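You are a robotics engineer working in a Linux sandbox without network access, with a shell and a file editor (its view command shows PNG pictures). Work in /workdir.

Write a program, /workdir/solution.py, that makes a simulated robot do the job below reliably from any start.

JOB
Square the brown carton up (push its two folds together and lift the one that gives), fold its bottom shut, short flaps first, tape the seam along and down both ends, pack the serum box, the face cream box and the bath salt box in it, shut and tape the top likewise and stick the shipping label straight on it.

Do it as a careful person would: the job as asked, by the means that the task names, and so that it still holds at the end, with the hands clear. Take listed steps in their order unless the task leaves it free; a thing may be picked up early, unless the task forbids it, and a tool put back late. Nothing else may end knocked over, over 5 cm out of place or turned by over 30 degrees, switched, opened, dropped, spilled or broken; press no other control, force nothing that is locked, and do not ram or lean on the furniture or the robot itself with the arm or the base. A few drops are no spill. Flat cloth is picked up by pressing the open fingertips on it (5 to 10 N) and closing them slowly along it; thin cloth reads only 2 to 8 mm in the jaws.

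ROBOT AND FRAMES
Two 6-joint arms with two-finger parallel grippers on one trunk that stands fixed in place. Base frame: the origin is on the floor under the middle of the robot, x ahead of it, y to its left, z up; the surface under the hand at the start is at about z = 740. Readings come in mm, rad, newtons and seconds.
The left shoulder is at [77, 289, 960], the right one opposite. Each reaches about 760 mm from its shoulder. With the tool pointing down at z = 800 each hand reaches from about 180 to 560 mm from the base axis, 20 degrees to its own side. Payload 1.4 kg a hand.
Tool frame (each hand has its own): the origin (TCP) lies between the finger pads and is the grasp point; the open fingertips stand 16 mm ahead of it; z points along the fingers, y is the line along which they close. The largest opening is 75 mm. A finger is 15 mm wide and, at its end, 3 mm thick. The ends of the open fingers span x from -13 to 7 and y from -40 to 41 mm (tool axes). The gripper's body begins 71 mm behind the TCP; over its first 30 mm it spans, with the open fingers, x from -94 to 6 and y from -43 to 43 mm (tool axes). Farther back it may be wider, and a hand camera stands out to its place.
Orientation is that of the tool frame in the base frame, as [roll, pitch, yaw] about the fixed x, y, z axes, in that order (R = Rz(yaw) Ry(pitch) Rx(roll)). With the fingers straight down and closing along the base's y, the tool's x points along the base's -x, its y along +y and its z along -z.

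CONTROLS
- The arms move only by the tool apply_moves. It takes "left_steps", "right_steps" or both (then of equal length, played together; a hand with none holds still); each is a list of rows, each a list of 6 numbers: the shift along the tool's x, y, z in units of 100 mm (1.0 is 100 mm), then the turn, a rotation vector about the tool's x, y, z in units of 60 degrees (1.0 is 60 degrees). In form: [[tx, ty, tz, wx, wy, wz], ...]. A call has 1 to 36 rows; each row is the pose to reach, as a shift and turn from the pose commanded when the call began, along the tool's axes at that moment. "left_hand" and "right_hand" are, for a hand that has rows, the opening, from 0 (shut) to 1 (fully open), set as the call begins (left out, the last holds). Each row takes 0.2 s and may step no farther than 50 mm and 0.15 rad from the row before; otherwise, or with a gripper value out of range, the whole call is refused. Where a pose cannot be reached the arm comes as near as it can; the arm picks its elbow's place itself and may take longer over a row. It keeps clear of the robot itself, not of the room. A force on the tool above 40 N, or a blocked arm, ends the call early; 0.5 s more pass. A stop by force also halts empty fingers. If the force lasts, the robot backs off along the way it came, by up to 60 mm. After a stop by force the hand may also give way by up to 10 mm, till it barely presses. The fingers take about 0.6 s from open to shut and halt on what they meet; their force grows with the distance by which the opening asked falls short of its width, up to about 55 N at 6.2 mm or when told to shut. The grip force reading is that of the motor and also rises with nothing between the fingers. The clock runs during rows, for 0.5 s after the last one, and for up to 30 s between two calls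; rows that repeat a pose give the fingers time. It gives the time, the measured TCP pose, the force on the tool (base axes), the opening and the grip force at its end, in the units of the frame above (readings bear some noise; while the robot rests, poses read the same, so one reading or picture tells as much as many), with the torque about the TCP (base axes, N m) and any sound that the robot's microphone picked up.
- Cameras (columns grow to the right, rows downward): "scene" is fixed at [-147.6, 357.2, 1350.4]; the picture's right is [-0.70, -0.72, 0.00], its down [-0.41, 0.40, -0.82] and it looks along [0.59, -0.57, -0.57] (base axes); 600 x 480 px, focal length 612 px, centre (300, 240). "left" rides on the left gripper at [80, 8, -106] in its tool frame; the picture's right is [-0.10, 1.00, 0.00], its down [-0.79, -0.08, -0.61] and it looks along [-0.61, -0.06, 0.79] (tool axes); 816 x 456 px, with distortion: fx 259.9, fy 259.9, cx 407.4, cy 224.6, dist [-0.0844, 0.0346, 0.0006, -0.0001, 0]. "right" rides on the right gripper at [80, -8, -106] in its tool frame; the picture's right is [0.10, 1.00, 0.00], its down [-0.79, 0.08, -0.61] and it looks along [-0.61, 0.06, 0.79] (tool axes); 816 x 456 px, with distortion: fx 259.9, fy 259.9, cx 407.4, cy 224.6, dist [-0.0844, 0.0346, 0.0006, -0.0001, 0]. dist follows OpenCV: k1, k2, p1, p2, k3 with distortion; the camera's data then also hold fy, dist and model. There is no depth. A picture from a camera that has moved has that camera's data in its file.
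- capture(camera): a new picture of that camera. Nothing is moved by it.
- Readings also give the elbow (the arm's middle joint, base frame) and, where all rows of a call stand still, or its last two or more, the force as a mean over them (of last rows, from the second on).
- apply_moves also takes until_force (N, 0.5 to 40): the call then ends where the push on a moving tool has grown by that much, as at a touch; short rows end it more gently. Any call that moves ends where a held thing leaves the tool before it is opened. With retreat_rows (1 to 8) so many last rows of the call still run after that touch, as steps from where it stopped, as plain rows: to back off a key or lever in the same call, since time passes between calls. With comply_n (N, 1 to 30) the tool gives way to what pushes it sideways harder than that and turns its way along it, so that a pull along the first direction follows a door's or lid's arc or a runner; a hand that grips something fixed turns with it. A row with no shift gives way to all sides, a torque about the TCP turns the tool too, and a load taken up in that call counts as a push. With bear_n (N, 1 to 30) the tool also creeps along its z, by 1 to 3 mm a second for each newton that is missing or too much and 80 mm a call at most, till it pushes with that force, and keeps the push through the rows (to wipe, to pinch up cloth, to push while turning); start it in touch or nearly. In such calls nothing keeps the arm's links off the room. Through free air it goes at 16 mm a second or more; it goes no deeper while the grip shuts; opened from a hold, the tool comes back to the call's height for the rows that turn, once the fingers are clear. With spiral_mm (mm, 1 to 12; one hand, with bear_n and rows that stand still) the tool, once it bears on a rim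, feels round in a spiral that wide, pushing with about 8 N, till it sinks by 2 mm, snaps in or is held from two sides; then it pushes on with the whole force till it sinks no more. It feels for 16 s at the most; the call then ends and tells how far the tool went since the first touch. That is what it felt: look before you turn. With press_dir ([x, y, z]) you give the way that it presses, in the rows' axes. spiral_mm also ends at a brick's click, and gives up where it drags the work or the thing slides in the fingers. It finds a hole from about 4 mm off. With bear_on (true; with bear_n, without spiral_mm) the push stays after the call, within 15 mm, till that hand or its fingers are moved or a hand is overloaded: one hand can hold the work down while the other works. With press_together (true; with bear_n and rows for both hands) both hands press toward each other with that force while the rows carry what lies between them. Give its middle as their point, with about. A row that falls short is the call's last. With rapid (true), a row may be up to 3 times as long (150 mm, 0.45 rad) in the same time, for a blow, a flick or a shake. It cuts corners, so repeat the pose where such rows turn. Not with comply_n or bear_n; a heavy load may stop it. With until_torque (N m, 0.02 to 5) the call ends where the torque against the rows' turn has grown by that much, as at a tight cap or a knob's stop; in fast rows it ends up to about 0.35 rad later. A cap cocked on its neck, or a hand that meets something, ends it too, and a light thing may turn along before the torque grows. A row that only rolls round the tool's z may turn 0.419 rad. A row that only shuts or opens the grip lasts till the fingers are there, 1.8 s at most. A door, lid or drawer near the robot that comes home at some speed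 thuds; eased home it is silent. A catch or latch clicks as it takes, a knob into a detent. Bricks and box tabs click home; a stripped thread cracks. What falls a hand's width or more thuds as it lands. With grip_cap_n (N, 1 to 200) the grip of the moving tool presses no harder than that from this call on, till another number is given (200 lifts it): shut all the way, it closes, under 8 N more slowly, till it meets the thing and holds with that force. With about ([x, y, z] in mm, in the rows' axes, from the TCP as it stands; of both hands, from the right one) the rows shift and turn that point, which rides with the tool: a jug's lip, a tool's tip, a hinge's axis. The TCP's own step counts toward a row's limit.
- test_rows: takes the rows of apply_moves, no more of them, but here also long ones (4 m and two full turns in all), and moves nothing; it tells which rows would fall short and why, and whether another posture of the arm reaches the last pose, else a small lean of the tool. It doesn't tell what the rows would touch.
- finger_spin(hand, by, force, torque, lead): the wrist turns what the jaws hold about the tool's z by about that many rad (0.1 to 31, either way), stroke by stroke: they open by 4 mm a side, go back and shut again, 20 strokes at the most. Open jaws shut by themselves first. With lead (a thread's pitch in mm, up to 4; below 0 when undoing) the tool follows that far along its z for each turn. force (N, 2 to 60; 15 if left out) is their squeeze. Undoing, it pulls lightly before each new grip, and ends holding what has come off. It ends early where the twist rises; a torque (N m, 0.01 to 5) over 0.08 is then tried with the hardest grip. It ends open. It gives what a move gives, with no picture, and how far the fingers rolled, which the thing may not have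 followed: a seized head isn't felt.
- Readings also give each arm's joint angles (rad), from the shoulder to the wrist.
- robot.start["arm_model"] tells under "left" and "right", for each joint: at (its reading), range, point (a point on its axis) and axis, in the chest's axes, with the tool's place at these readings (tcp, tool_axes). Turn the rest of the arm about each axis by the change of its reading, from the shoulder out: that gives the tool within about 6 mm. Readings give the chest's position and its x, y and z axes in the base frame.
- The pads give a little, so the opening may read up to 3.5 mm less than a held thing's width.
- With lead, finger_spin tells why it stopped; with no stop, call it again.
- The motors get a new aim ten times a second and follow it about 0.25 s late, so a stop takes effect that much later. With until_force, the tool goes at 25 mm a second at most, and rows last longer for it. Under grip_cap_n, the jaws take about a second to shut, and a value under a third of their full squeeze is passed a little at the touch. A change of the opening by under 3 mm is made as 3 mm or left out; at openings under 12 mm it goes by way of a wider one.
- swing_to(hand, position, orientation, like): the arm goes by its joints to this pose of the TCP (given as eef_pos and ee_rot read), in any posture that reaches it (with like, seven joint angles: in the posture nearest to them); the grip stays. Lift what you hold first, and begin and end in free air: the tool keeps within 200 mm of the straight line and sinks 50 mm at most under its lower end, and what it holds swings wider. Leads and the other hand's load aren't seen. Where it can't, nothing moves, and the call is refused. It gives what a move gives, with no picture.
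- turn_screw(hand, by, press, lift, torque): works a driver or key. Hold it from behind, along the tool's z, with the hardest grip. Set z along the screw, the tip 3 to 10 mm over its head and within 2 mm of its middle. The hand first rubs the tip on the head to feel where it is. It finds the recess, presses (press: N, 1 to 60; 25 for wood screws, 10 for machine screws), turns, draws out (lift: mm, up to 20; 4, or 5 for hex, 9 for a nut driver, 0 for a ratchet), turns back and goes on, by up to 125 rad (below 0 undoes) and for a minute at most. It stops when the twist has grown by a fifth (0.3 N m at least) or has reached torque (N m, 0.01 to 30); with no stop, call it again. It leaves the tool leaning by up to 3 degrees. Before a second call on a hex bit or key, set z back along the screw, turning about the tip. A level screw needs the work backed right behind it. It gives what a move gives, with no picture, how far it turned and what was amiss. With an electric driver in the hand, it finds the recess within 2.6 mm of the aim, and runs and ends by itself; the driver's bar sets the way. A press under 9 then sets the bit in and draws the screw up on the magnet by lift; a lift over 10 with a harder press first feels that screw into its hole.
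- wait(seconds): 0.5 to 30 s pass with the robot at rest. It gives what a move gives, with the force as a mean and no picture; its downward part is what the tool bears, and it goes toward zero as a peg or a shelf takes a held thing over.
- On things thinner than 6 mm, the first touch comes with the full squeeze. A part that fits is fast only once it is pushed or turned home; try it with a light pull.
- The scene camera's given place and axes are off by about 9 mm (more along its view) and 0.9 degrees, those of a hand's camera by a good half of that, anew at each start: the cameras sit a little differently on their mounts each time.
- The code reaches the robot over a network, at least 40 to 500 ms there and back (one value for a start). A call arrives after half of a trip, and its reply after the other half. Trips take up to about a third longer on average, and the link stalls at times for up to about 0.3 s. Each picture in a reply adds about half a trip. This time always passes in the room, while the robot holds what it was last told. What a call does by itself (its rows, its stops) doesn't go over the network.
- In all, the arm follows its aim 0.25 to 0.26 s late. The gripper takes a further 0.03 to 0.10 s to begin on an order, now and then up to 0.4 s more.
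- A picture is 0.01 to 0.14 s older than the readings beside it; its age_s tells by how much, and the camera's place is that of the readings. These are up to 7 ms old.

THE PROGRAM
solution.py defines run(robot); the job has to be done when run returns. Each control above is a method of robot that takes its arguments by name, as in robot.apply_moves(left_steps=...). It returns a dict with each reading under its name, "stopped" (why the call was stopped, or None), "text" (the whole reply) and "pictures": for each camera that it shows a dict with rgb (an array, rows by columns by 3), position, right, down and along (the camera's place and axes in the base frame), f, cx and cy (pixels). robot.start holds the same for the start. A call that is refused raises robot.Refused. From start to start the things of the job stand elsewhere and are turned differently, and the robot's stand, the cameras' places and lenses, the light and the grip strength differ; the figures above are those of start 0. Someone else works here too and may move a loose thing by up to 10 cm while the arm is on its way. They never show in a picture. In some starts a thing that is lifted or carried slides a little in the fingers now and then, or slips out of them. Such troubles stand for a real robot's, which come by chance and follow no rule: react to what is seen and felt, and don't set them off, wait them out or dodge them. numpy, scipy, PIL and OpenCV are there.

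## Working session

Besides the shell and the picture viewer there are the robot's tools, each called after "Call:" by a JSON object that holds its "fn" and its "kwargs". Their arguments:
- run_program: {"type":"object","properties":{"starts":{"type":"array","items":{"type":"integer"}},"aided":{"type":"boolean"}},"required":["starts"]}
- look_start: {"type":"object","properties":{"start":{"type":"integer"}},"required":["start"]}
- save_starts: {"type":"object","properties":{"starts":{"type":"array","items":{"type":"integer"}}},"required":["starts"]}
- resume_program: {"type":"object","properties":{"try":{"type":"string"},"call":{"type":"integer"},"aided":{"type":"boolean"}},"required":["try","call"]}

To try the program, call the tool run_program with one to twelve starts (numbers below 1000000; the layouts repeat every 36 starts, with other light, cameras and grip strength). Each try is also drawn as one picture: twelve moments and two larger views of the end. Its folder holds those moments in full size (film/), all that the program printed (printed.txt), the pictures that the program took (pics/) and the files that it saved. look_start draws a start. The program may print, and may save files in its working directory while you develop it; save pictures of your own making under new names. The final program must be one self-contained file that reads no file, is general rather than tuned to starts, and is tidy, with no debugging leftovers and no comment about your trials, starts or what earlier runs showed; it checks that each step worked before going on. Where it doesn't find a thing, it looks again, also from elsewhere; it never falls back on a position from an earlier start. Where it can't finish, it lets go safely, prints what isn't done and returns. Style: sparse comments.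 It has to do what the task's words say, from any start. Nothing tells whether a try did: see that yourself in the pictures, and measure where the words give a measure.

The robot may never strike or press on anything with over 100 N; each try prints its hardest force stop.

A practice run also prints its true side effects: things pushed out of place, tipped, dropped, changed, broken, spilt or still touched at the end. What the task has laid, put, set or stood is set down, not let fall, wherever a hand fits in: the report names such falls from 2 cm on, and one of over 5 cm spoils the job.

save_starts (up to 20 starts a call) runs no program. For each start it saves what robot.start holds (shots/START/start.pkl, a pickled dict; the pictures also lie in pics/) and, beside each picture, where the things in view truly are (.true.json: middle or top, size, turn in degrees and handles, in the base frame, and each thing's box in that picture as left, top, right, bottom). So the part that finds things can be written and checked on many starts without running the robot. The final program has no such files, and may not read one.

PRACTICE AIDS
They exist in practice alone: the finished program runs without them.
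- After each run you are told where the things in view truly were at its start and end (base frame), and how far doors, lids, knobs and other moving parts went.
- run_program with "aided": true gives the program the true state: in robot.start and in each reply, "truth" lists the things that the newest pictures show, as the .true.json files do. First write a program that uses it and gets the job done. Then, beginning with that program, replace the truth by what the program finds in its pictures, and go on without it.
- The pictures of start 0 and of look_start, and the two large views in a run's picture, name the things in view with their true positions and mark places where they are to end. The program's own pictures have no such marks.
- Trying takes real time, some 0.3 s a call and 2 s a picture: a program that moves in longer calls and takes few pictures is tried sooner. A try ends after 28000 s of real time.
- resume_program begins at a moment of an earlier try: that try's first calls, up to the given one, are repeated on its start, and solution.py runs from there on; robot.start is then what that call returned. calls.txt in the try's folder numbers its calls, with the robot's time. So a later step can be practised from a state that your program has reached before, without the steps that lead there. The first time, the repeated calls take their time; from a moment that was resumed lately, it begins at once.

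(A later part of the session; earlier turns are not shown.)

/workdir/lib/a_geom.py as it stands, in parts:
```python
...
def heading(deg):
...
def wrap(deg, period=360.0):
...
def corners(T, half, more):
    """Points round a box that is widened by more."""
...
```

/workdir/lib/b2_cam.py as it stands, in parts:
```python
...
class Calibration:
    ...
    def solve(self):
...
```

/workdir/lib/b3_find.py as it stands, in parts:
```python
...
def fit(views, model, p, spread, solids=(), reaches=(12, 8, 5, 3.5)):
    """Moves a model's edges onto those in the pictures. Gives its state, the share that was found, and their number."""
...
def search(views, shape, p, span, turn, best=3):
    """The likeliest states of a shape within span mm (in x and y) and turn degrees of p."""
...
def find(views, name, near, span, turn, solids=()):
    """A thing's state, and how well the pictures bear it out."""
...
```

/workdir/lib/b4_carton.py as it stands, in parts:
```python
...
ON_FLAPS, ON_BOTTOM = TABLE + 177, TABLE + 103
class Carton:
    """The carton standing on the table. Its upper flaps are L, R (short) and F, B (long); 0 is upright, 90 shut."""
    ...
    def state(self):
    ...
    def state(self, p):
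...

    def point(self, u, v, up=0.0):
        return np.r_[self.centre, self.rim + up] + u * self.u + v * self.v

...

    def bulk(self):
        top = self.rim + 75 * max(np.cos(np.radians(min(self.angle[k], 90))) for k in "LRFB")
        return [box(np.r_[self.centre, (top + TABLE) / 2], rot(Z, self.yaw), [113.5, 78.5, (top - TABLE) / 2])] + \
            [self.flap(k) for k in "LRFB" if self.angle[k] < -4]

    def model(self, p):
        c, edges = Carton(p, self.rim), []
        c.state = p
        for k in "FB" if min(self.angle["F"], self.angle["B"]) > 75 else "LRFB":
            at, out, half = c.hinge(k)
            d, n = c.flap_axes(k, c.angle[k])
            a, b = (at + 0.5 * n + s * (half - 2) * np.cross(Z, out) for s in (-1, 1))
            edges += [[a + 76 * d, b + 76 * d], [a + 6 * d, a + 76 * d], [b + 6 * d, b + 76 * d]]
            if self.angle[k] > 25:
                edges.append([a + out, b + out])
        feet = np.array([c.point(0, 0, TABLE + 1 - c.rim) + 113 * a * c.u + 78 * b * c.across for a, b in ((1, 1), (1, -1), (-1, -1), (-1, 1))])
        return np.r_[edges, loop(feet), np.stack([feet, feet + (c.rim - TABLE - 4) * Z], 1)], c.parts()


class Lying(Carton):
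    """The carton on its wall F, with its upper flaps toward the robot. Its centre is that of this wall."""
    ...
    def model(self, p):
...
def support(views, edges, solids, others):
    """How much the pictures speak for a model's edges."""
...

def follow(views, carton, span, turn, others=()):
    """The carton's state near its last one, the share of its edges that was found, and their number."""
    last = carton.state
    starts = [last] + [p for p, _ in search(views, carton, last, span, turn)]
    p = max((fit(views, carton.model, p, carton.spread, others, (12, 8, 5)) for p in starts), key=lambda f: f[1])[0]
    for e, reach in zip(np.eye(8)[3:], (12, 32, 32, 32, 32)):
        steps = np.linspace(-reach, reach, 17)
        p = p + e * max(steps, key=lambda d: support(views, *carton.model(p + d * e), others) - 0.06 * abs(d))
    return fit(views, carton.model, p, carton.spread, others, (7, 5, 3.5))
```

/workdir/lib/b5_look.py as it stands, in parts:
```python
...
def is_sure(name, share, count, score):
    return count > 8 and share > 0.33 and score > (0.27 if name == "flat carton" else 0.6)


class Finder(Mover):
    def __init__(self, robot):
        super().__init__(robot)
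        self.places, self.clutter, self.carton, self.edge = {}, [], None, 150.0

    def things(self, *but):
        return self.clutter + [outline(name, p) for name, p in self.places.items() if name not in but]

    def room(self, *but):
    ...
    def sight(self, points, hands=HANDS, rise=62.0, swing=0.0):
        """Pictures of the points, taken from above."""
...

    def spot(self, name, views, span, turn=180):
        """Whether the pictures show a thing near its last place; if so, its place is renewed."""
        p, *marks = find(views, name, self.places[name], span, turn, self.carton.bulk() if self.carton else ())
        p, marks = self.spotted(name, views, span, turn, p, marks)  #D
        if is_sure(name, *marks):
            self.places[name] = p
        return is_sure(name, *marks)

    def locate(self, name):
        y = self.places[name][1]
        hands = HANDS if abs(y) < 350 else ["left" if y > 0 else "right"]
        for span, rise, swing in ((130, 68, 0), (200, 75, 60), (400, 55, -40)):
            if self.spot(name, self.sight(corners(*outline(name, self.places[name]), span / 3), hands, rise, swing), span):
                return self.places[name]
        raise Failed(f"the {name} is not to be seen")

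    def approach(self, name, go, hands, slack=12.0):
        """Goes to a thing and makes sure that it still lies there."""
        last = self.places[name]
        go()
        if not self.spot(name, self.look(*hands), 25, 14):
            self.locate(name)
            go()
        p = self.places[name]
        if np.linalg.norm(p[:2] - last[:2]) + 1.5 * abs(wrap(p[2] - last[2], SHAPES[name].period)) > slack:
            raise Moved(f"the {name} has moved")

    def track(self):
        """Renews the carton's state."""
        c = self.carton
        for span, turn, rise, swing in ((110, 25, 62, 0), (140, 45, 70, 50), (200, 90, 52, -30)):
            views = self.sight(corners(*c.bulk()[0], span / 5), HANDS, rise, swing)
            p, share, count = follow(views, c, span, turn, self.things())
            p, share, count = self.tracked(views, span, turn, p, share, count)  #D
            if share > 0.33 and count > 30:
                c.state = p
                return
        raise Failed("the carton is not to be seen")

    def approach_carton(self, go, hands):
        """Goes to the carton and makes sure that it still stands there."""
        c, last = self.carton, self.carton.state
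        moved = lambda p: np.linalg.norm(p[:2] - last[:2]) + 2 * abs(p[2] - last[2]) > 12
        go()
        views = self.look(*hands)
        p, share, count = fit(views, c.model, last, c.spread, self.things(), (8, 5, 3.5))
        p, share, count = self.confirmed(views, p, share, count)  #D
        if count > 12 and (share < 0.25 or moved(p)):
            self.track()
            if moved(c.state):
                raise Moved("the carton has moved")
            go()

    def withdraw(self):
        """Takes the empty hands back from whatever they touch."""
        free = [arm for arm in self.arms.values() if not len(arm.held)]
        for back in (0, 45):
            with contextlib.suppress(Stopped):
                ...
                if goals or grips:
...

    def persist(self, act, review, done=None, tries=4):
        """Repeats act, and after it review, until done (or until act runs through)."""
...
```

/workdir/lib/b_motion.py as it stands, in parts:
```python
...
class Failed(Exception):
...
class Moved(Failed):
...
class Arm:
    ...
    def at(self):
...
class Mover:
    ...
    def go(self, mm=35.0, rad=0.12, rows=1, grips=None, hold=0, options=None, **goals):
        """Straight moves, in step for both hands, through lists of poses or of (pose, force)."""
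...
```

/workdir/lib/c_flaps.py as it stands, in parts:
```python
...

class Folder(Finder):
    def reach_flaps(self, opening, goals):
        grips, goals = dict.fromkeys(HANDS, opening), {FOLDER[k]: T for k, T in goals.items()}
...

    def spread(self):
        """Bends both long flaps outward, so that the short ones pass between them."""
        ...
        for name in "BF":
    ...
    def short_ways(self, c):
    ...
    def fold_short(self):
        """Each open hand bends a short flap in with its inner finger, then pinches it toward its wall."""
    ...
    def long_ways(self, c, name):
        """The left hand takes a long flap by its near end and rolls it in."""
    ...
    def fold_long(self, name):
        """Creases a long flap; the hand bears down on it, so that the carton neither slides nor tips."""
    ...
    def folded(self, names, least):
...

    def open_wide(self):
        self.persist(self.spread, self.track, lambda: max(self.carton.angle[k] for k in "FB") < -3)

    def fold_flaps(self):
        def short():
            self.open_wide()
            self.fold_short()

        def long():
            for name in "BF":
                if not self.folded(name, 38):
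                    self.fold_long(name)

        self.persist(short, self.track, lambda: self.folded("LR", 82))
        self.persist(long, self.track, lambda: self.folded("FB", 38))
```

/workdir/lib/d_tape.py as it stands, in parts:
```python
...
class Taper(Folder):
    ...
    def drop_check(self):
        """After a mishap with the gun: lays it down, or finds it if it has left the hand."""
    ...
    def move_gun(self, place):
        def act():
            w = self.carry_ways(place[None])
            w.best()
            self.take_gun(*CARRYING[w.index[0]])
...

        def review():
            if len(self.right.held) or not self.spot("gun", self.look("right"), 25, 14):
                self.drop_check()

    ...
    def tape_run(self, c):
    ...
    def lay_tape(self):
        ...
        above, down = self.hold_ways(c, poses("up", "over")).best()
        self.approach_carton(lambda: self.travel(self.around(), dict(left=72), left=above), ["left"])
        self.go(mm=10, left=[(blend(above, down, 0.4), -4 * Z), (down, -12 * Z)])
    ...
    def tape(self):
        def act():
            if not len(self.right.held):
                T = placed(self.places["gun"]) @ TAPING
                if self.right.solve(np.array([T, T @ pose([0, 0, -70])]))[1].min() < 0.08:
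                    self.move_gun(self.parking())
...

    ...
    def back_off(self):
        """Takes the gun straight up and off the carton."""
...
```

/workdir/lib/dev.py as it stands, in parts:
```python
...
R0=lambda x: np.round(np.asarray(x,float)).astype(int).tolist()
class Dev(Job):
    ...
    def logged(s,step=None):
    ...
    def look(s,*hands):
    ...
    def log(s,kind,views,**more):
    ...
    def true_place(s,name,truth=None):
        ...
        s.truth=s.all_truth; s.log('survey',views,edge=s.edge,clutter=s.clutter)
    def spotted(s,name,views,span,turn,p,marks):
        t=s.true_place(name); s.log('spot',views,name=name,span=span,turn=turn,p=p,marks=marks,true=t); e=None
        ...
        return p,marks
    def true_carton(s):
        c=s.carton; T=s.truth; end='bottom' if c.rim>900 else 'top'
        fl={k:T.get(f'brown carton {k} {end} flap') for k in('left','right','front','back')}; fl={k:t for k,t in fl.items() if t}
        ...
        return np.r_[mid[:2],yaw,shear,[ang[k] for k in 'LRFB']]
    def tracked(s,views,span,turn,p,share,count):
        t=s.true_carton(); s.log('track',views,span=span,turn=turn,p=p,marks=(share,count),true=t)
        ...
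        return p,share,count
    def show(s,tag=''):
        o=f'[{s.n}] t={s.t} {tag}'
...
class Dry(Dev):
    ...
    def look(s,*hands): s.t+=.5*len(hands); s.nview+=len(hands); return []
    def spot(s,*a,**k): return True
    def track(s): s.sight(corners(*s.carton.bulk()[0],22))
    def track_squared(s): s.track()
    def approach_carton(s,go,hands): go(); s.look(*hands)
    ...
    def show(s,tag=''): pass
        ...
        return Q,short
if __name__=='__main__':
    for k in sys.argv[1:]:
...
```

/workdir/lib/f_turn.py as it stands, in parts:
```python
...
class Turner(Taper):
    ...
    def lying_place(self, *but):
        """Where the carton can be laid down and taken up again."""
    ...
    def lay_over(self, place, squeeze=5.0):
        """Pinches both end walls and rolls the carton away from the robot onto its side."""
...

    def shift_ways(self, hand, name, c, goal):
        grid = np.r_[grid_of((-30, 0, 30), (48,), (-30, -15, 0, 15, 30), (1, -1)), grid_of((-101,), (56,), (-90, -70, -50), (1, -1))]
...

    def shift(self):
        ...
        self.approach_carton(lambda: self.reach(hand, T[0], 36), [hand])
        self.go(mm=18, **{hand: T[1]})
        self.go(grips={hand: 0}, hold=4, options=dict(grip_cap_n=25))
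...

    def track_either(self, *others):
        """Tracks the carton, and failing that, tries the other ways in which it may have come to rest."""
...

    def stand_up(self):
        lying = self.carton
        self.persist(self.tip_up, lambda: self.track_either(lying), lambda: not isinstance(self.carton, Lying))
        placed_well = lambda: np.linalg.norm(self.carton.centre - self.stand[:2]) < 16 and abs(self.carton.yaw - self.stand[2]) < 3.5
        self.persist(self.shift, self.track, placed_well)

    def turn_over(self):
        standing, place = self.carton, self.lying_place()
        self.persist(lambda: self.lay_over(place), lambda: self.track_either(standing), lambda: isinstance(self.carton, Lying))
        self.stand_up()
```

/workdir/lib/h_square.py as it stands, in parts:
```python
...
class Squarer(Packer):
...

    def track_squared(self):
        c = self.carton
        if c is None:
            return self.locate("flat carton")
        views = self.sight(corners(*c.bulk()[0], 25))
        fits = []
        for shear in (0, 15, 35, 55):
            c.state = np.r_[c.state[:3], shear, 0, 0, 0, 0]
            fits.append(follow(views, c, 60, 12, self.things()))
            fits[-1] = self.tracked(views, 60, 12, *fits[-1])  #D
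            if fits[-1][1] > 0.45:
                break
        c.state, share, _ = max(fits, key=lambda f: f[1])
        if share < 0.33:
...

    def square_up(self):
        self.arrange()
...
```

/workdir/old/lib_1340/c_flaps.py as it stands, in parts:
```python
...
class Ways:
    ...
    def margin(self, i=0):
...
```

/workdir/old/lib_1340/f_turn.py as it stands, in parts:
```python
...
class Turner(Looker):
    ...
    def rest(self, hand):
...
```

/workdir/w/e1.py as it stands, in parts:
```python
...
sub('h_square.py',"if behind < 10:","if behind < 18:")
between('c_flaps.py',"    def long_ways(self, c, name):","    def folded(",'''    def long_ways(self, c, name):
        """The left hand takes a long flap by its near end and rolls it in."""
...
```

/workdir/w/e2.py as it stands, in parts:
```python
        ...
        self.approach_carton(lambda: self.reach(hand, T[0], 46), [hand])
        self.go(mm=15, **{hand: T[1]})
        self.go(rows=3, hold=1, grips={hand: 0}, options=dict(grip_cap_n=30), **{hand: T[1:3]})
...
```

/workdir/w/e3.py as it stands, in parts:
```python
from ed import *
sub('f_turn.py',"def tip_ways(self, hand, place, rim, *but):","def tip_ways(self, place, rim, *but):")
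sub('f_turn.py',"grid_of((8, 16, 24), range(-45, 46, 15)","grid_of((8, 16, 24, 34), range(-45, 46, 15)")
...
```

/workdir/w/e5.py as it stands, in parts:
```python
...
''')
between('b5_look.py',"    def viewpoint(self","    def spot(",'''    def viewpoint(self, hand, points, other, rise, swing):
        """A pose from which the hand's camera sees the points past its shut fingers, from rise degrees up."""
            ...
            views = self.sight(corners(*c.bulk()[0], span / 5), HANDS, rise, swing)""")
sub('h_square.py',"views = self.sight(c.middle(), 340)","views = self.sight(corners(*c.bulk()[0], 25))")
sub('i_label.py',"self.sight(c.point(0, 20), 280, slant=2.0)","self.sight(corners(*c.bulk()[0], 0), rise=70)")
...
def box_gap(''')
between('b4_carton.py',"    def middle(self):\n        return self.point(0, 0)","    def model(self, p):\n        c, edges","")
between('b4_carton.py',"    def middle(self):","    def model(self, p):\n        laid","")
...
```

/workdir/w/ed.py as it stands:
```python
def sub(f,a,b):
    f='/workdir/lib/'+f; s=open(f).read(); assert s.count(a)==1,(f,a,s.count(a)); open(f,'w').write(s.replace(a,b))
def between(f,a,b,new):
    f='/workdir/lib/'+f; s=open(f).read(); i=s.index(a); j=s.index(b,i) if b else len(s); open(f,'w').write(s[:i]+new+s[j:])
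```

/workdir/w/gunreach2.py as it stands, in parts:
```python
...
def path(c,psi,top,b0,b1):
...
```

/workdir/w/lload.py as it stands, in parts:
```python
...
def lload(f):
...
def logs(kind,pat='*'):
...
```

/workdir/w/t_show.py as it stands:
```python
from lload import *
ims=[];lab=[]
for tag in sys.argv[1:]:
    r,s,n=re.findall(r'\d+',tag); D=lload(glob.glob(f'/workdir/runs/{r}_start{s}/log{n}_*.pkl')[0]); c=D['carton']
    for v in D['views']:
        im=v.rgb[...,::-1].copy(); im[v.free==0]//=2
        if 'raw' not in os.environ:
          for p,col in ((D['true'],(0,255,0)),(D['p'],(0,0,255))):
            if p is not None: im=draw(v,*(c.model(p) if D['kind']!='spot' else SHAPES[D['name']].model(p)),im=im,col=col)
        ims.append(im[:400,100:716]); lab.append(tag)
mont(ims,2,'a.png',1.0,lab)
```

```bash
cd /workdir/w; cat > e6.py <<'E'
from ed import *
between('b4_carton.py',"def follow(views","",'''def follow(views, carton, span, turn, others=()):
    """The carton as the pictures show it near its last state, the share of its edges that was found, and their number."""
    last = carton.state
    starts = [last] + [p for p, _ in search(views, carton, last, span, turn)]
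    p = max((fit(views, carton.model, p, carton.spread, others, (12, 8, 5)) for p in starts), key=lambda f: f[1])[0]
    for i in range(3, 8):
        tried = np.tile(p, (32, 1))
        tried[:, i] = p[i] + np.arange(-16, 16) if i == 3 else np.arange(-26, 100, 4)
        p = max([p, *tried], key=lambda q: support(views, *carton.model(q), others) - min(0.08 * abs(q[i] - p[i]), 4))
    carton = carton.at(p)
    p, share, count = fit(views, carton.model, p, carton.spread, others, (8, 6, 5, 3.5))
    return carton.at(p), share, count
''')
sub('b4_carton.py',"    def point(self, u, v, up=0.0):",'''    def at(self, state):
        other = copy.copy(self)
        other.state = state
        return other

    def variants(self):
        """The carton as it may be if the last step has gone otherwise."""
        usual = np.array([(0, 0, -6, -6), (90, 90, -10, -10), (90, 90, -10, 42), (90, 90, 42, 42), (90, 90, 90, 90)])
        misses = np.abs(usual - self.state[4:]).sum(1)
        return [self.at(np.r_[self.state[:3], 0, usual[i]]) for i in np.argsort(misses)[:4] if misses[i] > 25]

    def point(self, u, v, up=0.0):''')
sub('b4_carton.py',"""        c, edges = Carton(p, self.rim), []
        c.state = p
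""","""        c, edges = self.at(p), []
""")
sub('b4_carton.py',"""    def bulk(self):
        depth""","""    def variants(self):
        return [self.at(np.r_[self.state[:3], shear, 0, 0, 0, 0]) for shear in (0, 18, 36, 54) if self.rim == ON_FLAPS and abs(shear - self.shear) > 8]

    def bulk(self):
        depth""")
E
python e6.py; cat > t_trk.py <<'E'
from lload import *
from multiprocessing import Pool
def one(f):
    D=lload(f); c=D['carton']; t=D['true']; t0=time.process_time(); F=[]
    if t is None and 'all' not in os.environ: return
    for g in [c]+c.variants():
        F.append(follow(D['views'],g,110,25,D['things']))
        if F[-1][1]>.72: break
    b,share,count=max(F,key=lambda f:f[1]); e=b.state-(0 if t is None else t)
    bad=np.abs(e*[1,1,2,1.5,1,1,1,1]).max()>9
    return f"{'*' if bad else ' '}{D['tag']} {type(c).__name__[0]} {R0(e)} {share:.2f} {count} {[round(f[1],2) for f in F]} {time.process_time()-t0:.0f}s".replace(', ',',').replace('np.float64','')
if __name__=='__main__':
    cv2.setNumThreads(1)
    R=[r for r in Pool(2).map(one,[f for p in sys.argv[1:] for f in logs('track',p)]) if r]
    print('\n'.join(r for r in R if r[0]=='*' or 'v' in os.environ)); print('good shares',np.sort([float(r.split()[3]) for r in R if r[0]!='*']).round(2).tolist(),len(R))
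E
export OMP_NUM_THREADS=1; time python t_trk.py '07*'
```

```text
*076_1@116 C [-7,9,0,-12,2,0,4,0] 0.62 116 [(0.62),(0.54),(0.5),(0.53)] 4s
*076_3@88 L [-1,3,0,2,-1,-11,-2,0] 0.65 160 [(0.5),(0.54),(0.58),(0.65)] 5s
*076_17@90 L [1,-1,0,0,-1,-3,-9,2] 0.71 163 [(0.71),(0.71),(0.56),(0.45)] 5s
*076_17@114 C [-1,4,-4,-7,90,-3,-1,2] 0.61 124 [(0.44),(0.61),(0.55),(0.54)] 5s
*076_30@92 C [-8,8,0,-15,0,-4,3,-1] 0.61 116 [(0.61),(0.54),(0.51),(0.43)] 5s
*076_30@110 C [1,-7,0,0,83,2,1,-5] 0.64 126 [(0.63),(0.64),(0.62),(0.61)] 4s
*076_30@142 C [-6,-12,-1,-2,-1,1,14,-9] 0.56 142 [(0.55),(0.52),(0.56),(0.43)] 5s
*076_30@150 C [2,12,6,4,1,2,-15,49] 0.51 144 [(0.5),(0.5),(0.51),(0.49)] 5s
*076_30@161 C [0,-2,0,-1,-15,-4,-1,3] 0.65 177 [(0.65),(0.63),(0.65),(0.63)] 5s
*076_30@187 C [0,-4,-2,-1,-69,-85,0,2] 0.56 111 [(0.54),(0.54),(0.52),(0.56)] 5s
*079_4@129 C [4,-1,2,2,1,66,-1,-3] 0.68 118 [(0.62),(0.65),(0.68),(0.45)] 4s
*079_4@165 C [3,2,0,1,-2,-10,-6,2] 0.68 128 [(0.68),(0.67),(0.67),(0.67)] 5s
good shares [0.59, 0.61, 0.62, 0.62, 0.63, 0.64, 0.65, 0.65, 0.65, 0.65, 0.66, 0.66, 0.67, 0.68, 0.69, 0.69, 0.69, 0.69, 0.7, 0.7, 0.7, 0.71, 0.71, 0.71, 0.72, 0.72, 0.73, 0.74, 0.74, 0.74, 0.74, 0.76, 0.76, 0.76, 0.76, 0.77, 0.77, 0.81] 50
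real	1m51.064s
user	3m20.425s
sys	0m0.624s
```

```bash
cd /workdir/w; cat > t_spot.py <<'E'
from lload import *
from multiprocessing import Pool
def one(f):
    D=lload(f); n=D['name']; t=D['true']; prior=D['places'].get(n); V=D['views']; sol=D['carton'].bulk() if D['carton'] else ()
    if t is None or prior is None: return
    err=lambda p: R0(np.r_[(p-t)[:2],wrap(p[2]-t[2],SHAPES[n].period)])
    p,share,count,score=find(V,n,prior,D['span'],D['turn'],sol); rng=np.random.default_rng(1); false=[]
    if D['span']<30:
      for k in range(6):
        q=t+np.r_[rng.uniform(35,100)*heading(rng.uniform(0,360))[:2],0]; pf,*m=find(V,n,q,25,14,sol)
        if np.linalg.norm((pf-t)[:2])>12: false.append(m)
    false=np.array(false).reshape(-1,3)
    return f"{n[:5]} {D['tag']} {D['span']} v{len(V)} prior{err(prior)} err{err(p)} {share:.2f} {count} {score:.2f}".replace(', ',',')+(f" false {false[:,0].max():.2f} {false[:,2].max():.2f} {(false[:,0]+false[:,2]).max():.2f}" if len(false) else '')
if __name__=='__main__':
    cv2.setNumThreads(1)
    R=[r for r in Pool(2).map(one,[f for p in sys.argv[1:] for f in logs('spot',p)]) if r]
    print('\n'.join(sorted(R)))
E
export OMP_NUM_THREADS=1; time python t_spot.py '07*' > /tmp/s.txt; wc -l /tmp/s.txt; awk '{k=$1$3; if(c[k]++<11)print}' /tmp/s.txt
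```

```text
92 /tmp/s.txt
bath  076_0@41 25 v1 prior[0,0,-1] err[2,0,0] 0.82 18 0.73 false 0.46 0.39 0.85
bath  076_1@41 25 v1 prior[-1,-1,-1] err[-1,4,1] 0.89 18 0.93 false 0.48 0.57 1.03
bath  076_23@41 25 v1 prior[0,0,1] err[1,2,0] 0.85 18 0.88 false 0.50 0.52 1.02
bath  076_3@41 25 v1 prior[0,0,-1] err[-1,2,0] 0.97 18 0.64 false 0.70 0.55 1.24
bath  076_4@41 25 v1 prior[1,0,0] err[0,-2,0] 0.88 18 0.62 false 0.57 0.42 0.86
flat  076_0@52 25 v2 prior[0,-1,0] err[-2,3,1] 0.55 93 0.26 false 0.52 0.10 0.61
flat  076_0@58 130 v2 prior[18,-10,20] err[2,1,0] 0.66 100 0.30
flat  076_0@61 25 v2 prior[-1,1,0] err[4,-5,0] 0.69 66 0.11 false 0.64 0.10 0.73
flat  076_17@42 25 v2 prior[0,-1,0] err[0,0,0] 0.46 85 0.20 false 0.56 0.09 0.65
flat  076_17@48 130 v2 prior[11,2,-6] err[6,-2,0] 0.48 122 0.31
flat  076_17@51 25 v2 prior[0,0,0] err[0,0,0] 0.53 82 0.20 false 0.43 0.12 0.53
flat  076_17@57 130 v2 prior[3,2,-3] err[4,-1,0] 0.50 122 0.32
flat  076_17@60 25 v2 prior[0,0,0] err[2,-6,-2] 0.54 76 0.11 false 0.64 0.10 0.74
flat  076_1@52 25 v2 prior[0,-2,1] err[-5,-3,1] 0.53 95 0.25 false 0.40 0.12 0.52
flat  076_1@58 130 v2 prior[-1,-6,10] err[-1,-1,0] 0.68 132 0.39
flat  076_1@61 25 v2 prior[-1,-1,0] err[2,-5,1] 0.65 78 0.13 false 0.67 0.12 0.79
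flat  076_22@42 25 v2 prior[0,-2,0] err[-3,-2,0] 0.62 102 0.21 false 0.54 0.18 0.64
flat  076_23@52 25 v2 prior[1,0,0] err[0,-2,1] 0.55 109 0.15 false 0.45 0.09 0.52
flat  076_23@57 130 v1 prior[25,-5,-4] err[4,1,0] 0.86 49 0.23
flat  076_23@60 25 v2 prior[0,0,0] err[8,-2,0] 0.57 82 0.08 false 0.62 0.09 0.71
flat  076_30@42 25 v2 prior[-1,-2,0] err[-3,-3,0] 0.54 92 0.28 false 0.56 0.15 0.68
flat  076_30@48 130 v2 prior[19,-21,2] err[-2,-3,0] 0.57 105 0.28
flat  076_32@48 130 v2 prior[9,-11,3] err[-1,0,0] 0.51 110 0.33
flat  076_3@57 130 v1 prior[11,-2,-24] err[0,-3,0] 0.65 60 0.28
flat  076_3@65 130 v1 prior[-5,-2,-5] err[-1,-2,0] 0.60 69 0.32
flat  076_4@57 130 v1 prior[10,-2,3] err[2,1,0] 0.71 59 0.29
flat  076_4@65 130 v1 prior[7,-1,3] err[0,0,0] 0.81 70 0.30
gun 076_0@106 25 v1 prior[2,-3,0] err[8,-4,0] 0.72 40 0.72 false 0.60 0.60 1.20
gun 076_0@30 25 v1 prior[0,2,0] err[9,-2,1] 0.65 39 0.76 false 0.49 0.42 0.87
gun 076_0@39 25 v1 prior[10,-3,0] err[9,-4,1] 0.65 34 0.80 false 0.52 0.49 1.02
gun 076_0@97 25 v1 prior[0,0,0] err[7,-3,1] 0.67 35 0.82 false 0.50 0.48 0.97
gun 076_17@138 25 v1 prior[0,0,0] err[5,-4,1] 0.62 33 0.33 false 0.58 0.30 0.85
gun 076_17@147 25 v1 prior[-1,-4,0] err[5,-5,0] 0.67 39 0.32 false 0.66 0.29 0.93
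gun 076_17@30 25 v1 prior[0,-2,3] err[6,-1,1] 0.58 31 0.32 false 0.53 0.21 0.74
gun 076_17@39 25 v1 prior[7,-4,0] err[3,-4,1] 0.70 32 0.31 false 0.61 0.28 0.82
gun 076_1@168 25 v1 prior[0,0,0] err[3,-3,1] 0.72 44 0.49 false 0.55 0.44 0.91
gun 076_1@189 130 v1 prior[-275,89,-21] err[-143,22,69] 0.15 46 0.13
gun 076_1@191 200 v1 prior[-274,89,-21] err[-81,22,-180] 0.30 36 0.20
gun 076_1@193 400 v1 prior[-273,88,-21] err[-67,-79,101] 0.33 48 0.49
gun 076_1@198 130 v1 prior[3,0,1] err[12,-12,-16] 0.41 49 0.40
gun 076_1@201 25 v1 prior[0,1,0] err[0,11,-15] 0.34 52 0.37 false 0.38 0.30 0.60
gun 076_1@204 25 v1 prior[3,-1,0] err[0,10,-11] 0.30 52 0.36 false 0.39 0.33 0.63
real	0m24.241s
user	0m45.330s
sys	0m0.439s
```

```bash
cd /workdir/w; for s in 0 1 3 4 9 17 22 23 30 32; do grep -hE "^ +(gun|label|flat carton|serum box|bath salt box|face cream box) \[" ../runs/076_start$s/printed.txt ../runs/076_start$s/log.txt 2>/dev/null | head -6 | sed -E 's/^ +([a-z]{3})[a-z ]*\[[^]]*\] /\1/; s/, /,/g; s/\.0,/,/g' | tr '\n' ' '; echo; done | cut -c1-260; grep -E "^(label|serum|face)" /tmp/s.txt | head -8; grep -E "^gun" /tmp/s.txt | tail -n +12 | cut -c1-70 | head -24;  python t_show.py 076_17@30 076_0@30 076_1@198 076_23@60
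```

```text
fla[0.4,-0.8,0.0] [0.67,632,0.39] gun[-0.1,2.4,0.2] [0.54,240,1.27] lab[-0.1,-0.1,-0.2] [0.71,199,1.35] ser[-0.5,0.7,-0.4] [0.51,137,1.17] bat[0.1,-0.4,-0.8] [0.74,272,1.39] fac[0.1,0.6,-0.4] [0.79,199,1.3] 
fla[-0.2,-1.7,0.9] [0.62,755,0.39] gun[-0.2,-3.2,2.0] [0.52,398,1.28] lab[0.6,1.2,0.2] [0.67,177,1.29] ser[0,0.7,0.1] [0.59,156,1.12] bat[-0.7,-0.7,-0.6] [0.7,263,1.28] fac[0.3,0.4,-0.6] [0.66,199,1.23] 
fla[-0.3,-1.2,-0.3] [0.68,722,0.42] gun[-0.5,-2.3,2.4] [0.56,325,1.34] lab[0.3,0.4,0.1] [0.61,185,1.33] ser[-0.3,0.3,-0.3] [0.65,224,1.08] bat[0.4,0.3,-0.7] [0.8,301,1.4] fac[-0.2,0.3,-0.6] [0.76,180,1.27] 
fla[0,-0.8,0.4] [0.64,594,0.39] gunNone [0.53,252,1.29] lab[0.8,-0.2,-0.2] [0.7,232,1.33] ser[-0.9,0.3,0.8] [0.61,118,1.13] bat[0.5,-0.2,-0.0] [0.77,249,1.38] fac[-0.4,0.9,0.5] [0.76,200,1.3] 
fla[-0.7,-0.9,-0.3] [0.66,825,0.37] gun[-1.1,-1.4,-0.6] [0.51,476,1.29] lab[1.4,0.9,-0.1] [0.64,191,1.28] ser[-0,0,-0.9] [0.66,125,1.11] bat[-0.4,-0.8,0.6] [0.72,224,1.36] fac[-0.3,0.8,-0.3] [0.75,166,1.27] 
fla[-0.1,-1.3,0.0] [0.69,689,0.41] gun[0.3,-1.9,2.7] [0.53,335,1.29] lab[0.6,-0.1,-0.7] [0.68,202,1.36] ser[-0,0.7,-1.4] [0.67,144,1.1] bat[0,-0,-0.2] [0.78,274,1.36] fac[-0.5,0.8,-0.4] [0.72,173,1.31] 
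fla[-0.1,-1.8,-0.4] [0.54,872,0.39] gun[2.5,-1.9,1.1] [0.47,370,1.29] lab[1,0.1,1.5] [0.59,190,1.3] ser[-0.7,0.7,0.3] [0.69,147,1.06] bat[0.1,0.2,0.9] [0.71,246,1.25] fac[-0.3,0.7,-0.0] [0.7,185,1.19] 
fla[1,-0.2,-0.2] [0.73,571,0.37] gunNone [0.64,157,1.16] lab[-0.5,-1.2,-0.6] [0.53,248,1.21] ser[-0.8,0.6,-0.0] [0.65,86,1.06] bat[-0.1,0.1,0.7] [0.76,265,1.33] fac[0.5,0.7,-0.6] [0.82,200,1.25] 
fla[-0.7,-1.6,-0.4] [0.58,747,0.41] gun[-2.4,-2.2,-0.7] [0.54,483,1.32] lab[0.9,0.6,-0.1] [0.63,164,1.26] ser[-1,0.5,-1.0] [0.64,124,1.06] bat[0.1,-0.3,-0.1] [0.68,181,1.31] fac[0.7,0.7,-0.4] [0.78,149,1.29] 
fla[-0,-1.5,0.1] [0.69,826,0.42] gun[-1,-1.7,-0.7] [0.54,421,1.38] lab[0.4,-0.1,0.3] [0.71,188,1.33] ser[-0.7,-0,-0.5] [0.67,189,1.09] bat[0.7,0.8,1.2] [0.67,214,1.33] fac[-0.3,0.8,0.1] [0.8,188,1.29] 
gun 076_1@193 400 v1 prior[-273,88,-21] err[-67,-79,101] 0.33 48 0.49
gun 076_1@198 130 v1 prior[3,0,1] err[12,-12,-16] 0.41 49 0.40
gun 076_1@201 25 v1 prior[0,1,0] err[0,11,-15] 0.34 52 0.37 false 0.38
gun 076_1@204 25 v1 prior[3,-1,0] err[0,10,-11] 0.30 52 0.36 false 0.3
gun 076_1@207 25 v1 prior[0,1,0] err[0,13,-11] 0.29 52 0.37 false 0.40
gun 076_1@30 25 v1 prior[0,-3,2] err[4,-1,0] 0.63 40 0.83 false 0.48 0
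gun 076_1@39 25 v1 prior[8,-2,1] err[4,-4,0] 0.69 44 0.77 false 0.53 0
gun 076_22@30 25 v1 prior[2,-2,1] err[10,-5,1] 0.67 39 0.86 false 0.48
gun 076_22@39 25 v1 prior[17,-2,0] err[10,-5,1] 0.69 39 0.87 false 0.4
gun 076_22@54 25 v1 prior[9,-6,1] err[9,-5,1] 0.72 39 0.82 false 0.71 
gun 076_22@63 25 v1 prior[12,-9,0] err[9,-6,1] 0.71 38 0.84 false 0.68
gun 076_23@142 25 v1 prior[4,-1,0] err[2,-3,1] 0.66 41 0.38 false 0.58
gun 076_23@165 25 v1 prior[1,-5,0] err[0,-5,0] 0.64 41 0.38 false 0.52
gun 076_23@188 25 v1 prior[1,-6,0] err[0,-3,1] 0.67 41 0.37 false 0.60
gun 076_23@211 25 v1 prior[1,-6,0] err[1,-3,1] 0.64 41 0.37 false 0.61
gun 076_23@229 25 v1 prior[3,-3,1] err[3,-1,1] 0.64 40 0.82 false 0.56
gun 076_23@238 25 v1 prior[4,-4,0] err[3,-3,0] 0.67 40 0.84 false 0.47
gun 076_23@30 25 v1 prior[-2,3,-3] err[7,0,0] 0.68 39 0.89 false 0.46 
gun 076_23@39 25 v1 prior[9,-2,0] err[1,-2,0] 0.68 46 0.88 false 0.54 
gun 076_30@204 25 v1 prior[-1,13,-2] err[2,-2,1] 0.70 37 0.78 false 0.
gun 076_30@213 25 v1 prior[3,-6,0] err[0,-4,0] 0.68 40 0.65 false 0.54
gun 076_30@30 25 v1 prior[-2,-2,-1] err[1,-1,0] 0.64 33 0.76 false 0.4
gun 076_30@39 25 v1 prior[5,-3,0] err[-1,-2,0] 0.72 39 0.73 false 0.44
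gun 076_32@104 25 v1 prior[0,0,0] err[9,1,0] 0.69 38 0.80 false 0.50 0
```

View /workdir/w/a.png

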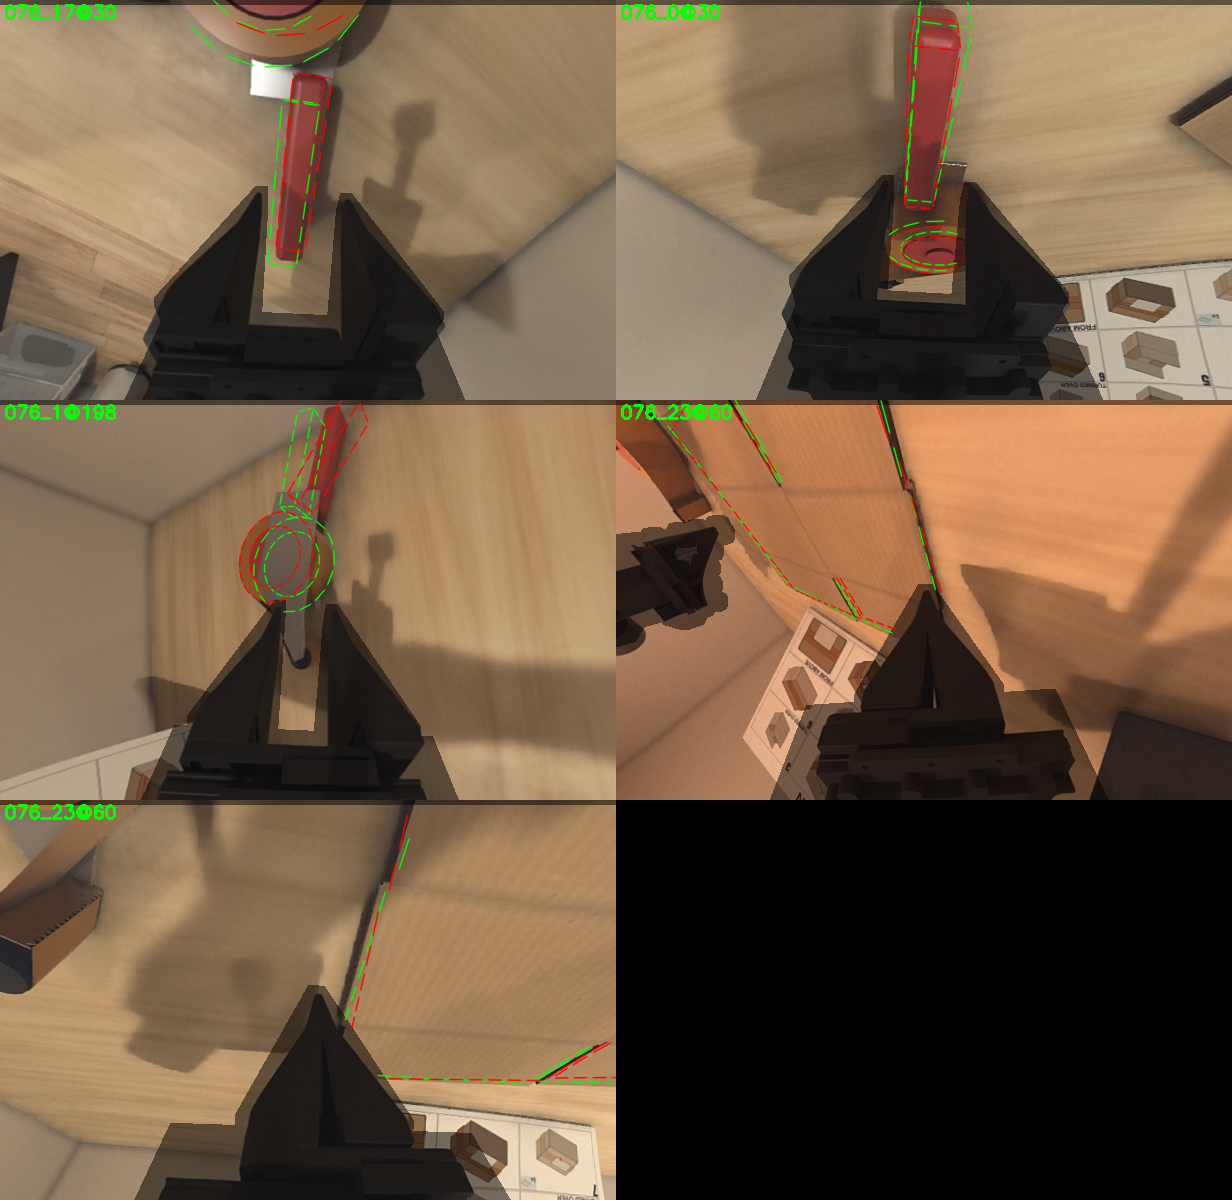

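```bash
cd /workdir/w; cat > e7.py <<'E'
from ed import *
sub('b5_look.py','return count > 8 and share > 0.33 and score > (0.27 if name == "flat carton" else 0.6)','return count > 8 and share > 0.38 and score > (0.22 if name == "flat carton" else 0.6)')
between('b5_look.py',"    def spot(","    def locate(",'''    def spot(self, name, views, span, turn=180):
        """Whether the pictures show a thing near its last place; if so, its place is renewed."""
        p, *marks = find(views, name, self.places[name], span, turn, self.carton.bulk() if self.carton else ())
        p, marks = self.spotted(name, views, span, turn, p, marks)  #D
        if is_sure(name, *marks):
            self.places[name] = p
        return is_sure(name, *marks)

    def glimpse(self, name, *hands):
        """Whether hands that are close to a thing see it in its place."""
        views = self.look(*hands)
        p, *marks = find(views, name, self.places[name], 50, 14, self.carton.bulk() if self.carton else ())
        self.spotted(name, views, 50, 14, p, marks, True)  #D
        there = strayed(p, self.places[name], SHAPES[name].period) < 20 and marks[0] > 0.4
        if there and name != "flat carton":
            self.places[name] = p
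        return there

''')
between('b5_look.py',"    def approach(self","    def withdraw(",'''    def approach(self, name, go, hands, slack=12.0):
        """Goes to a thing and makes sure that it still lies there."""
        last = self.places[name]
        go()
        if not self.glimpse(name, *hands):
            if strayed(self.locate(name), last, SHAPES[name].period) > slack:
                raise Moved(f"the {name} has moved")
            go()

    def likeliest(self, views, guesses, span, turn):
        fits = []
        for guess in guesses:
            fits.append(follow(views, guess, span, turn, self.things()))
            if fits[-1][1] > 0.7:
                break
        return self.tracked(views, span, turn, fits)  #D
        return max(fits, key=lambda f: f[1])

    def track(self, *others):
        """Renews the carton's state; others are further ways in which it may have come to rest."""
        c, views = self.carton, []
        for span, turn, rise, swing, least in ((110, 25, 62, 0, 0.58), (140, 45, 70, 50, 0.54), (200, 90, 52, -30, 0.48)):
            views += self.sight(corners(*c.bulk()[0], span / 5), HANDS, rise, swing)
            found, share, count = self.likeliest(views, [c, *others, *c.variants()], span, turn)
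            if share > least and count > 40:
                self.carton = found
                return
        raise Failed("the carton is not to be seen")

    def approach_carton(self, go, hands):
        """Goes to the carton and makes sure that it still stands there."""
        c = self.carton
        go()
        views = self.look(*hands)
        p, share, count = fit(views, c.model, c.state, c.spread, self.things(), (8, 5, 3.5))
        self.confirmed(views, p, share, count)  #D
        if count > 12 and (share < 0.42 or count > 25 and strayed(p, c.state) > 14):
            self.track()
            if strayed(self.carton.state, c.state) > 9:
                raise Moved("the carton has moved")
            self.carton = c
            go()

''')
sub('b5_look.py',"class Finder(Mover):",'''def strayed(p, last, period=360):
    return np.linalg.norm(p[:2] - last[:2]) + 1.5 * abs(wrap(p[2] - last[2], period))


class Finder(Mover):''')
s=open('/workdir/lib/f_turn.py').read()
i=s.index("    def shift_ways"); k=s.index("    def track_either"); shift=s[i:k]
between('f_turn.py',"    def shift_ways","",'''    def stand_up(self):
        lying = self.carton
        self.persist(self.tip_up, lambda: self.track(lying), lambda: not isinstance(self.carton, Lying))

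    def turn_over(self):
        standing, place = self.carton, self.lying_place()
        self.persist(lambda: self.lay_over(place), lambda: self.track(standing), lambda: isinstance(self.carton, Lying))
        self.stand_up()
''')
shift=shift.replace('''        self.go(mm=18, **{hand: T[1]})''','''        self.go(mm=15, **{hand: T[1]})''')
sub('c_flaps.py',"class Folder(Finder):\n","class Folder(Finder):\n"+shift+'''    def centre(self, margin=lambda c: 1.0):
        """Shifts the carton back to its stand if it has strayed far, or to where the arms have little margin."""
        def fine():
            off = strayed(self.carton.state, self.stand) + 1.5 * abs(self.carton.yaw - self.stand[2])
            return off < 14 or off < 48 and margin(self.carton) > 0.25

        self.persist(self.shift, self.track, fine)

''')
between('c_flaps.py',"    def open_wide(self):","",'''    def open_wide(self):
        def act():
            self.centre()
            self.spread()

        self.persist(act, self.track, lambda: max(self.carton.angle[k] for k in "FB") < -3)

    def fold_flaps(self):
        def short():
            self.open_wide()
            self.centre(lambda c: min(w.margin() for w in self.short_ways(c)))
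            self.fold_short()

        def long(name):
            self.centre(lambda c: self.long_ways(c, name).margin())
            self.fold_long(name)

        self.persist(short, self.track, lambda: self.folded("LR", 82))
        for name in "BF":
            self.persist(lambda: long(name), self.track, lambda: self.folded(name, 36))
''')
sub('d_tape.py','''            if len(self.right.held) or not self.spot("gun", self.look("right"), 25, 14):
                self.drop_check()''','''            if len(self.right.held) or not self.glimpse("gun", "right"):
                self.drop_check()''')
sub('d_tape.py','''            if len(self.right.held) or not self.spot("gun", self.look("right"), 25, 14):
                self.back_off()''','''            if len(self.right.held) or not self.glimpse("gun", "right"):
                self.back_off()''')
sub('d_tape.py','''            if not len(self.right.held):
                T = placed''','''            if not len(self.right.held):
                self.centre(lambda c: self.right.solve(np.array([T for leg in self.tape_run(c).values() for T, _ in leg]))[1].min() / 0.5)
                T = placed''')
sub('d_tape.py',"dict(left=72), left=above","dict(left=75), left=above")
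sub('g_pack.py',"""        def act():
            if self.pack_plan""","""        def act():
            self.centre()
            if self.pack_plan""")
between('h_square.py',"    def track_squared(self):","    def square_up",'''    def track_squared(self):
        c = self.carton
        if c is None:
            return self.locate("flat carton")
        views = self.sight(corners(*c.bulk()[0], 25))
        self.carton, share, _ = self.likeliest(views, [c, *c.variants()], 80, 15)
        if share < 0.58:
            self.places["flat carton"], self.carton = c.state[:3], None
            if not self.spot("flat carton", views, 130, 30):
                self.carton = Lying(self.places.pop("flat carton"), ON_FLAPS)
                self.track()

''')
between('dev.py',"    def spotted(s","    def true_carton",'''    def spotted(s,name,views,span,turn,p,marks,close=False):
        t=s.true_place(name); s.log('spot',views,name=name,span=span,turn=turn,p=p,marks=marks,true=t); e=None
        if t is not None: e=np.r_[(p-t)[:2],wrap(p[2]-t[2],SHAPES[name].period)]
        print(f'[{s.n}] spot',name,span,R0(p),'err',None if e is None else R0(e),np.round(marks,2).tolist(),flush=True)
        if s.fallback and not close and e is not None and (np.abs(e*[1,1,2]).max()>14 or not is_sure(name,*marks)) and np.abs(t-s.places[name])[:2].max()<span:
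            print('    TRUTH USED'); return p-e,(1,99,1)
        return p,marks
''')
sub('dev.py',"    def true_carton(s):\n        c=s.carton;","    def true_carton(s,c=None):\n        c=c or s.carton;")
between('dev.py',"    def tracked(s","    def show(s",'''    def tracked(s,views,span,turn,fits):
        c,share,count=max(fits,key=lambda f:f[1]); p=c.state; t=s.true_carton(c); k=c
        for k in [f[0] for f in fits if t is None and type(f[0])!=type(c)][:1]: t=s.true_carton(k)
        s.log('track',views,span=span,turn=turn,p=p,marks=(share,count),true=t,found=c,kind_true=k)
        print(f'[{s.n}] t={s.t} track',type(c).__name__,R0(p),'err',None if t is None else R0(p-t),round(share,2),count,len(fits),flush=True)
        if s.fallback and t is not None and (np.abs((p-t)*[1,1,2,2,1,1,1,1]).max()>12 or k is not c):
            print('    TRUTH USED'); return k.at(t),1,99
        return c,share,count
    def confirmed(s,views,p,share,count):
        t=s.true_carton(); s.log('confirm',views,p=p,marks=(share,count),true=t)
        print(f'[{s.n}] confirm',R0((p-s.carton.state)[:3]),round(share,2),count,'true',None if t is None else R0((t-s.carton.state)[:3]),flush=True)
''')
sub('dev.py',"    def spot(s,*a,**k): return True\n    def track(s):","    def spot(s,*a,**k): return True\n    def glimpse(s,n,*h): s.look(*h); return True\n    def track(s,*o):")
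E
python e7.py; grep -n "c.state = \|c.angle" ../lib/[cdfghi]*.py | cut -c1-150; bash dryall.sh
```

```text
../lib/c_flaps.py:14:        start, end = (one.flap_grasp(name, c.angle[name], *grid.T) for one in (c, goal))
../lib/c_flaps.py:29:        c.state = np.r_[self.stand, c.state[3:]]
../lib/c_flaps.py:49:            (at, out, _), first = c.hinge(name), max(c.angle[name], 0.0)
../lib/c_flaps.py:62:        c.angle.update(F=-10.0, B=-10.0)
../lib/c_flaps.py:95:        c.angle.update({k: 91.0 if self.arms[FOLDER[k]].opening < 28 else 72.0 for k in paths})
../lib/c_flaps.py:102:        angles = np.r_[c.angle[name], np.maximum(LONG_ANGLES, c.angle[name] + 2)]
../lib/c_flaps.py:122:        c.angle[name] = 44.0
../lib/d_tape.py:148:        c.angle.update(F=90.0, B=90.0)
../lib/dev.py:69:        ang=dict(c.angle)
../lib/f_turn.py:22:    """Small spheres along the outline of a rectangle."""
../lib/f_turn.py:23:    P = pieces(rectangle(u0, u1, v0, v1, up))[0]

layout 0 flat [471,-199,-131] [463,-224,-74] 1.3 views 74 calls 231 t 676.2 
layout 1 flat [495,-163,-113] [497,-165,-77] 1.6 views 76 calls 252 t 722.1 
layout 3 flat [448,-308,-5] [447,-273,-74] 1.2 views 73 calls 222 t 658.6 
layout 4 flat [407,-317,-90] [430,-340,-77] 0.8 views 74 calls 229 t 676 
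layout 6 flat [420,-288,-68] [430,-298,-76] 0.8 views 74 calls 229 t 676.6 
layout 9 flat [519,-127,-79] [471,-131,-74] 1.5 views 75 calls 242 t 701.2 
layout 11 flat [468,-340,-116] [471,-332,-79] 1 views 74 calls 233 t 683.2 
layout 17 flat [457,-237,-59] [457,-237,-59] 1.2 views 71 calls 235 t 669.5 
layout 22 flat [469,-143,-54] [469,-143,-54] 1 views 71 calls 235 t 670.1 
layout 23 flat [335,-254,-57] [439,-323,-76] 1.1 views 74 calls 229 t 665.2 
layout 30 flat [394,-6,-91] [414,-82,-74] 1.5 views 76 calls 249 t 697.8 
layout 32 flat [552,-100,-108] [546,-124,-77] 1.5 views 77 calls 258 t 734.8 
```

```bash
cd /workdir; cat > solution.py <<'E'
import sys; sys.path.insert(0,'/workdir/lib')
from dev import *
def run(robot):
    Dev(robot).logged()
E
cp solution.py w/stub.py
```

```text
(no output)
```

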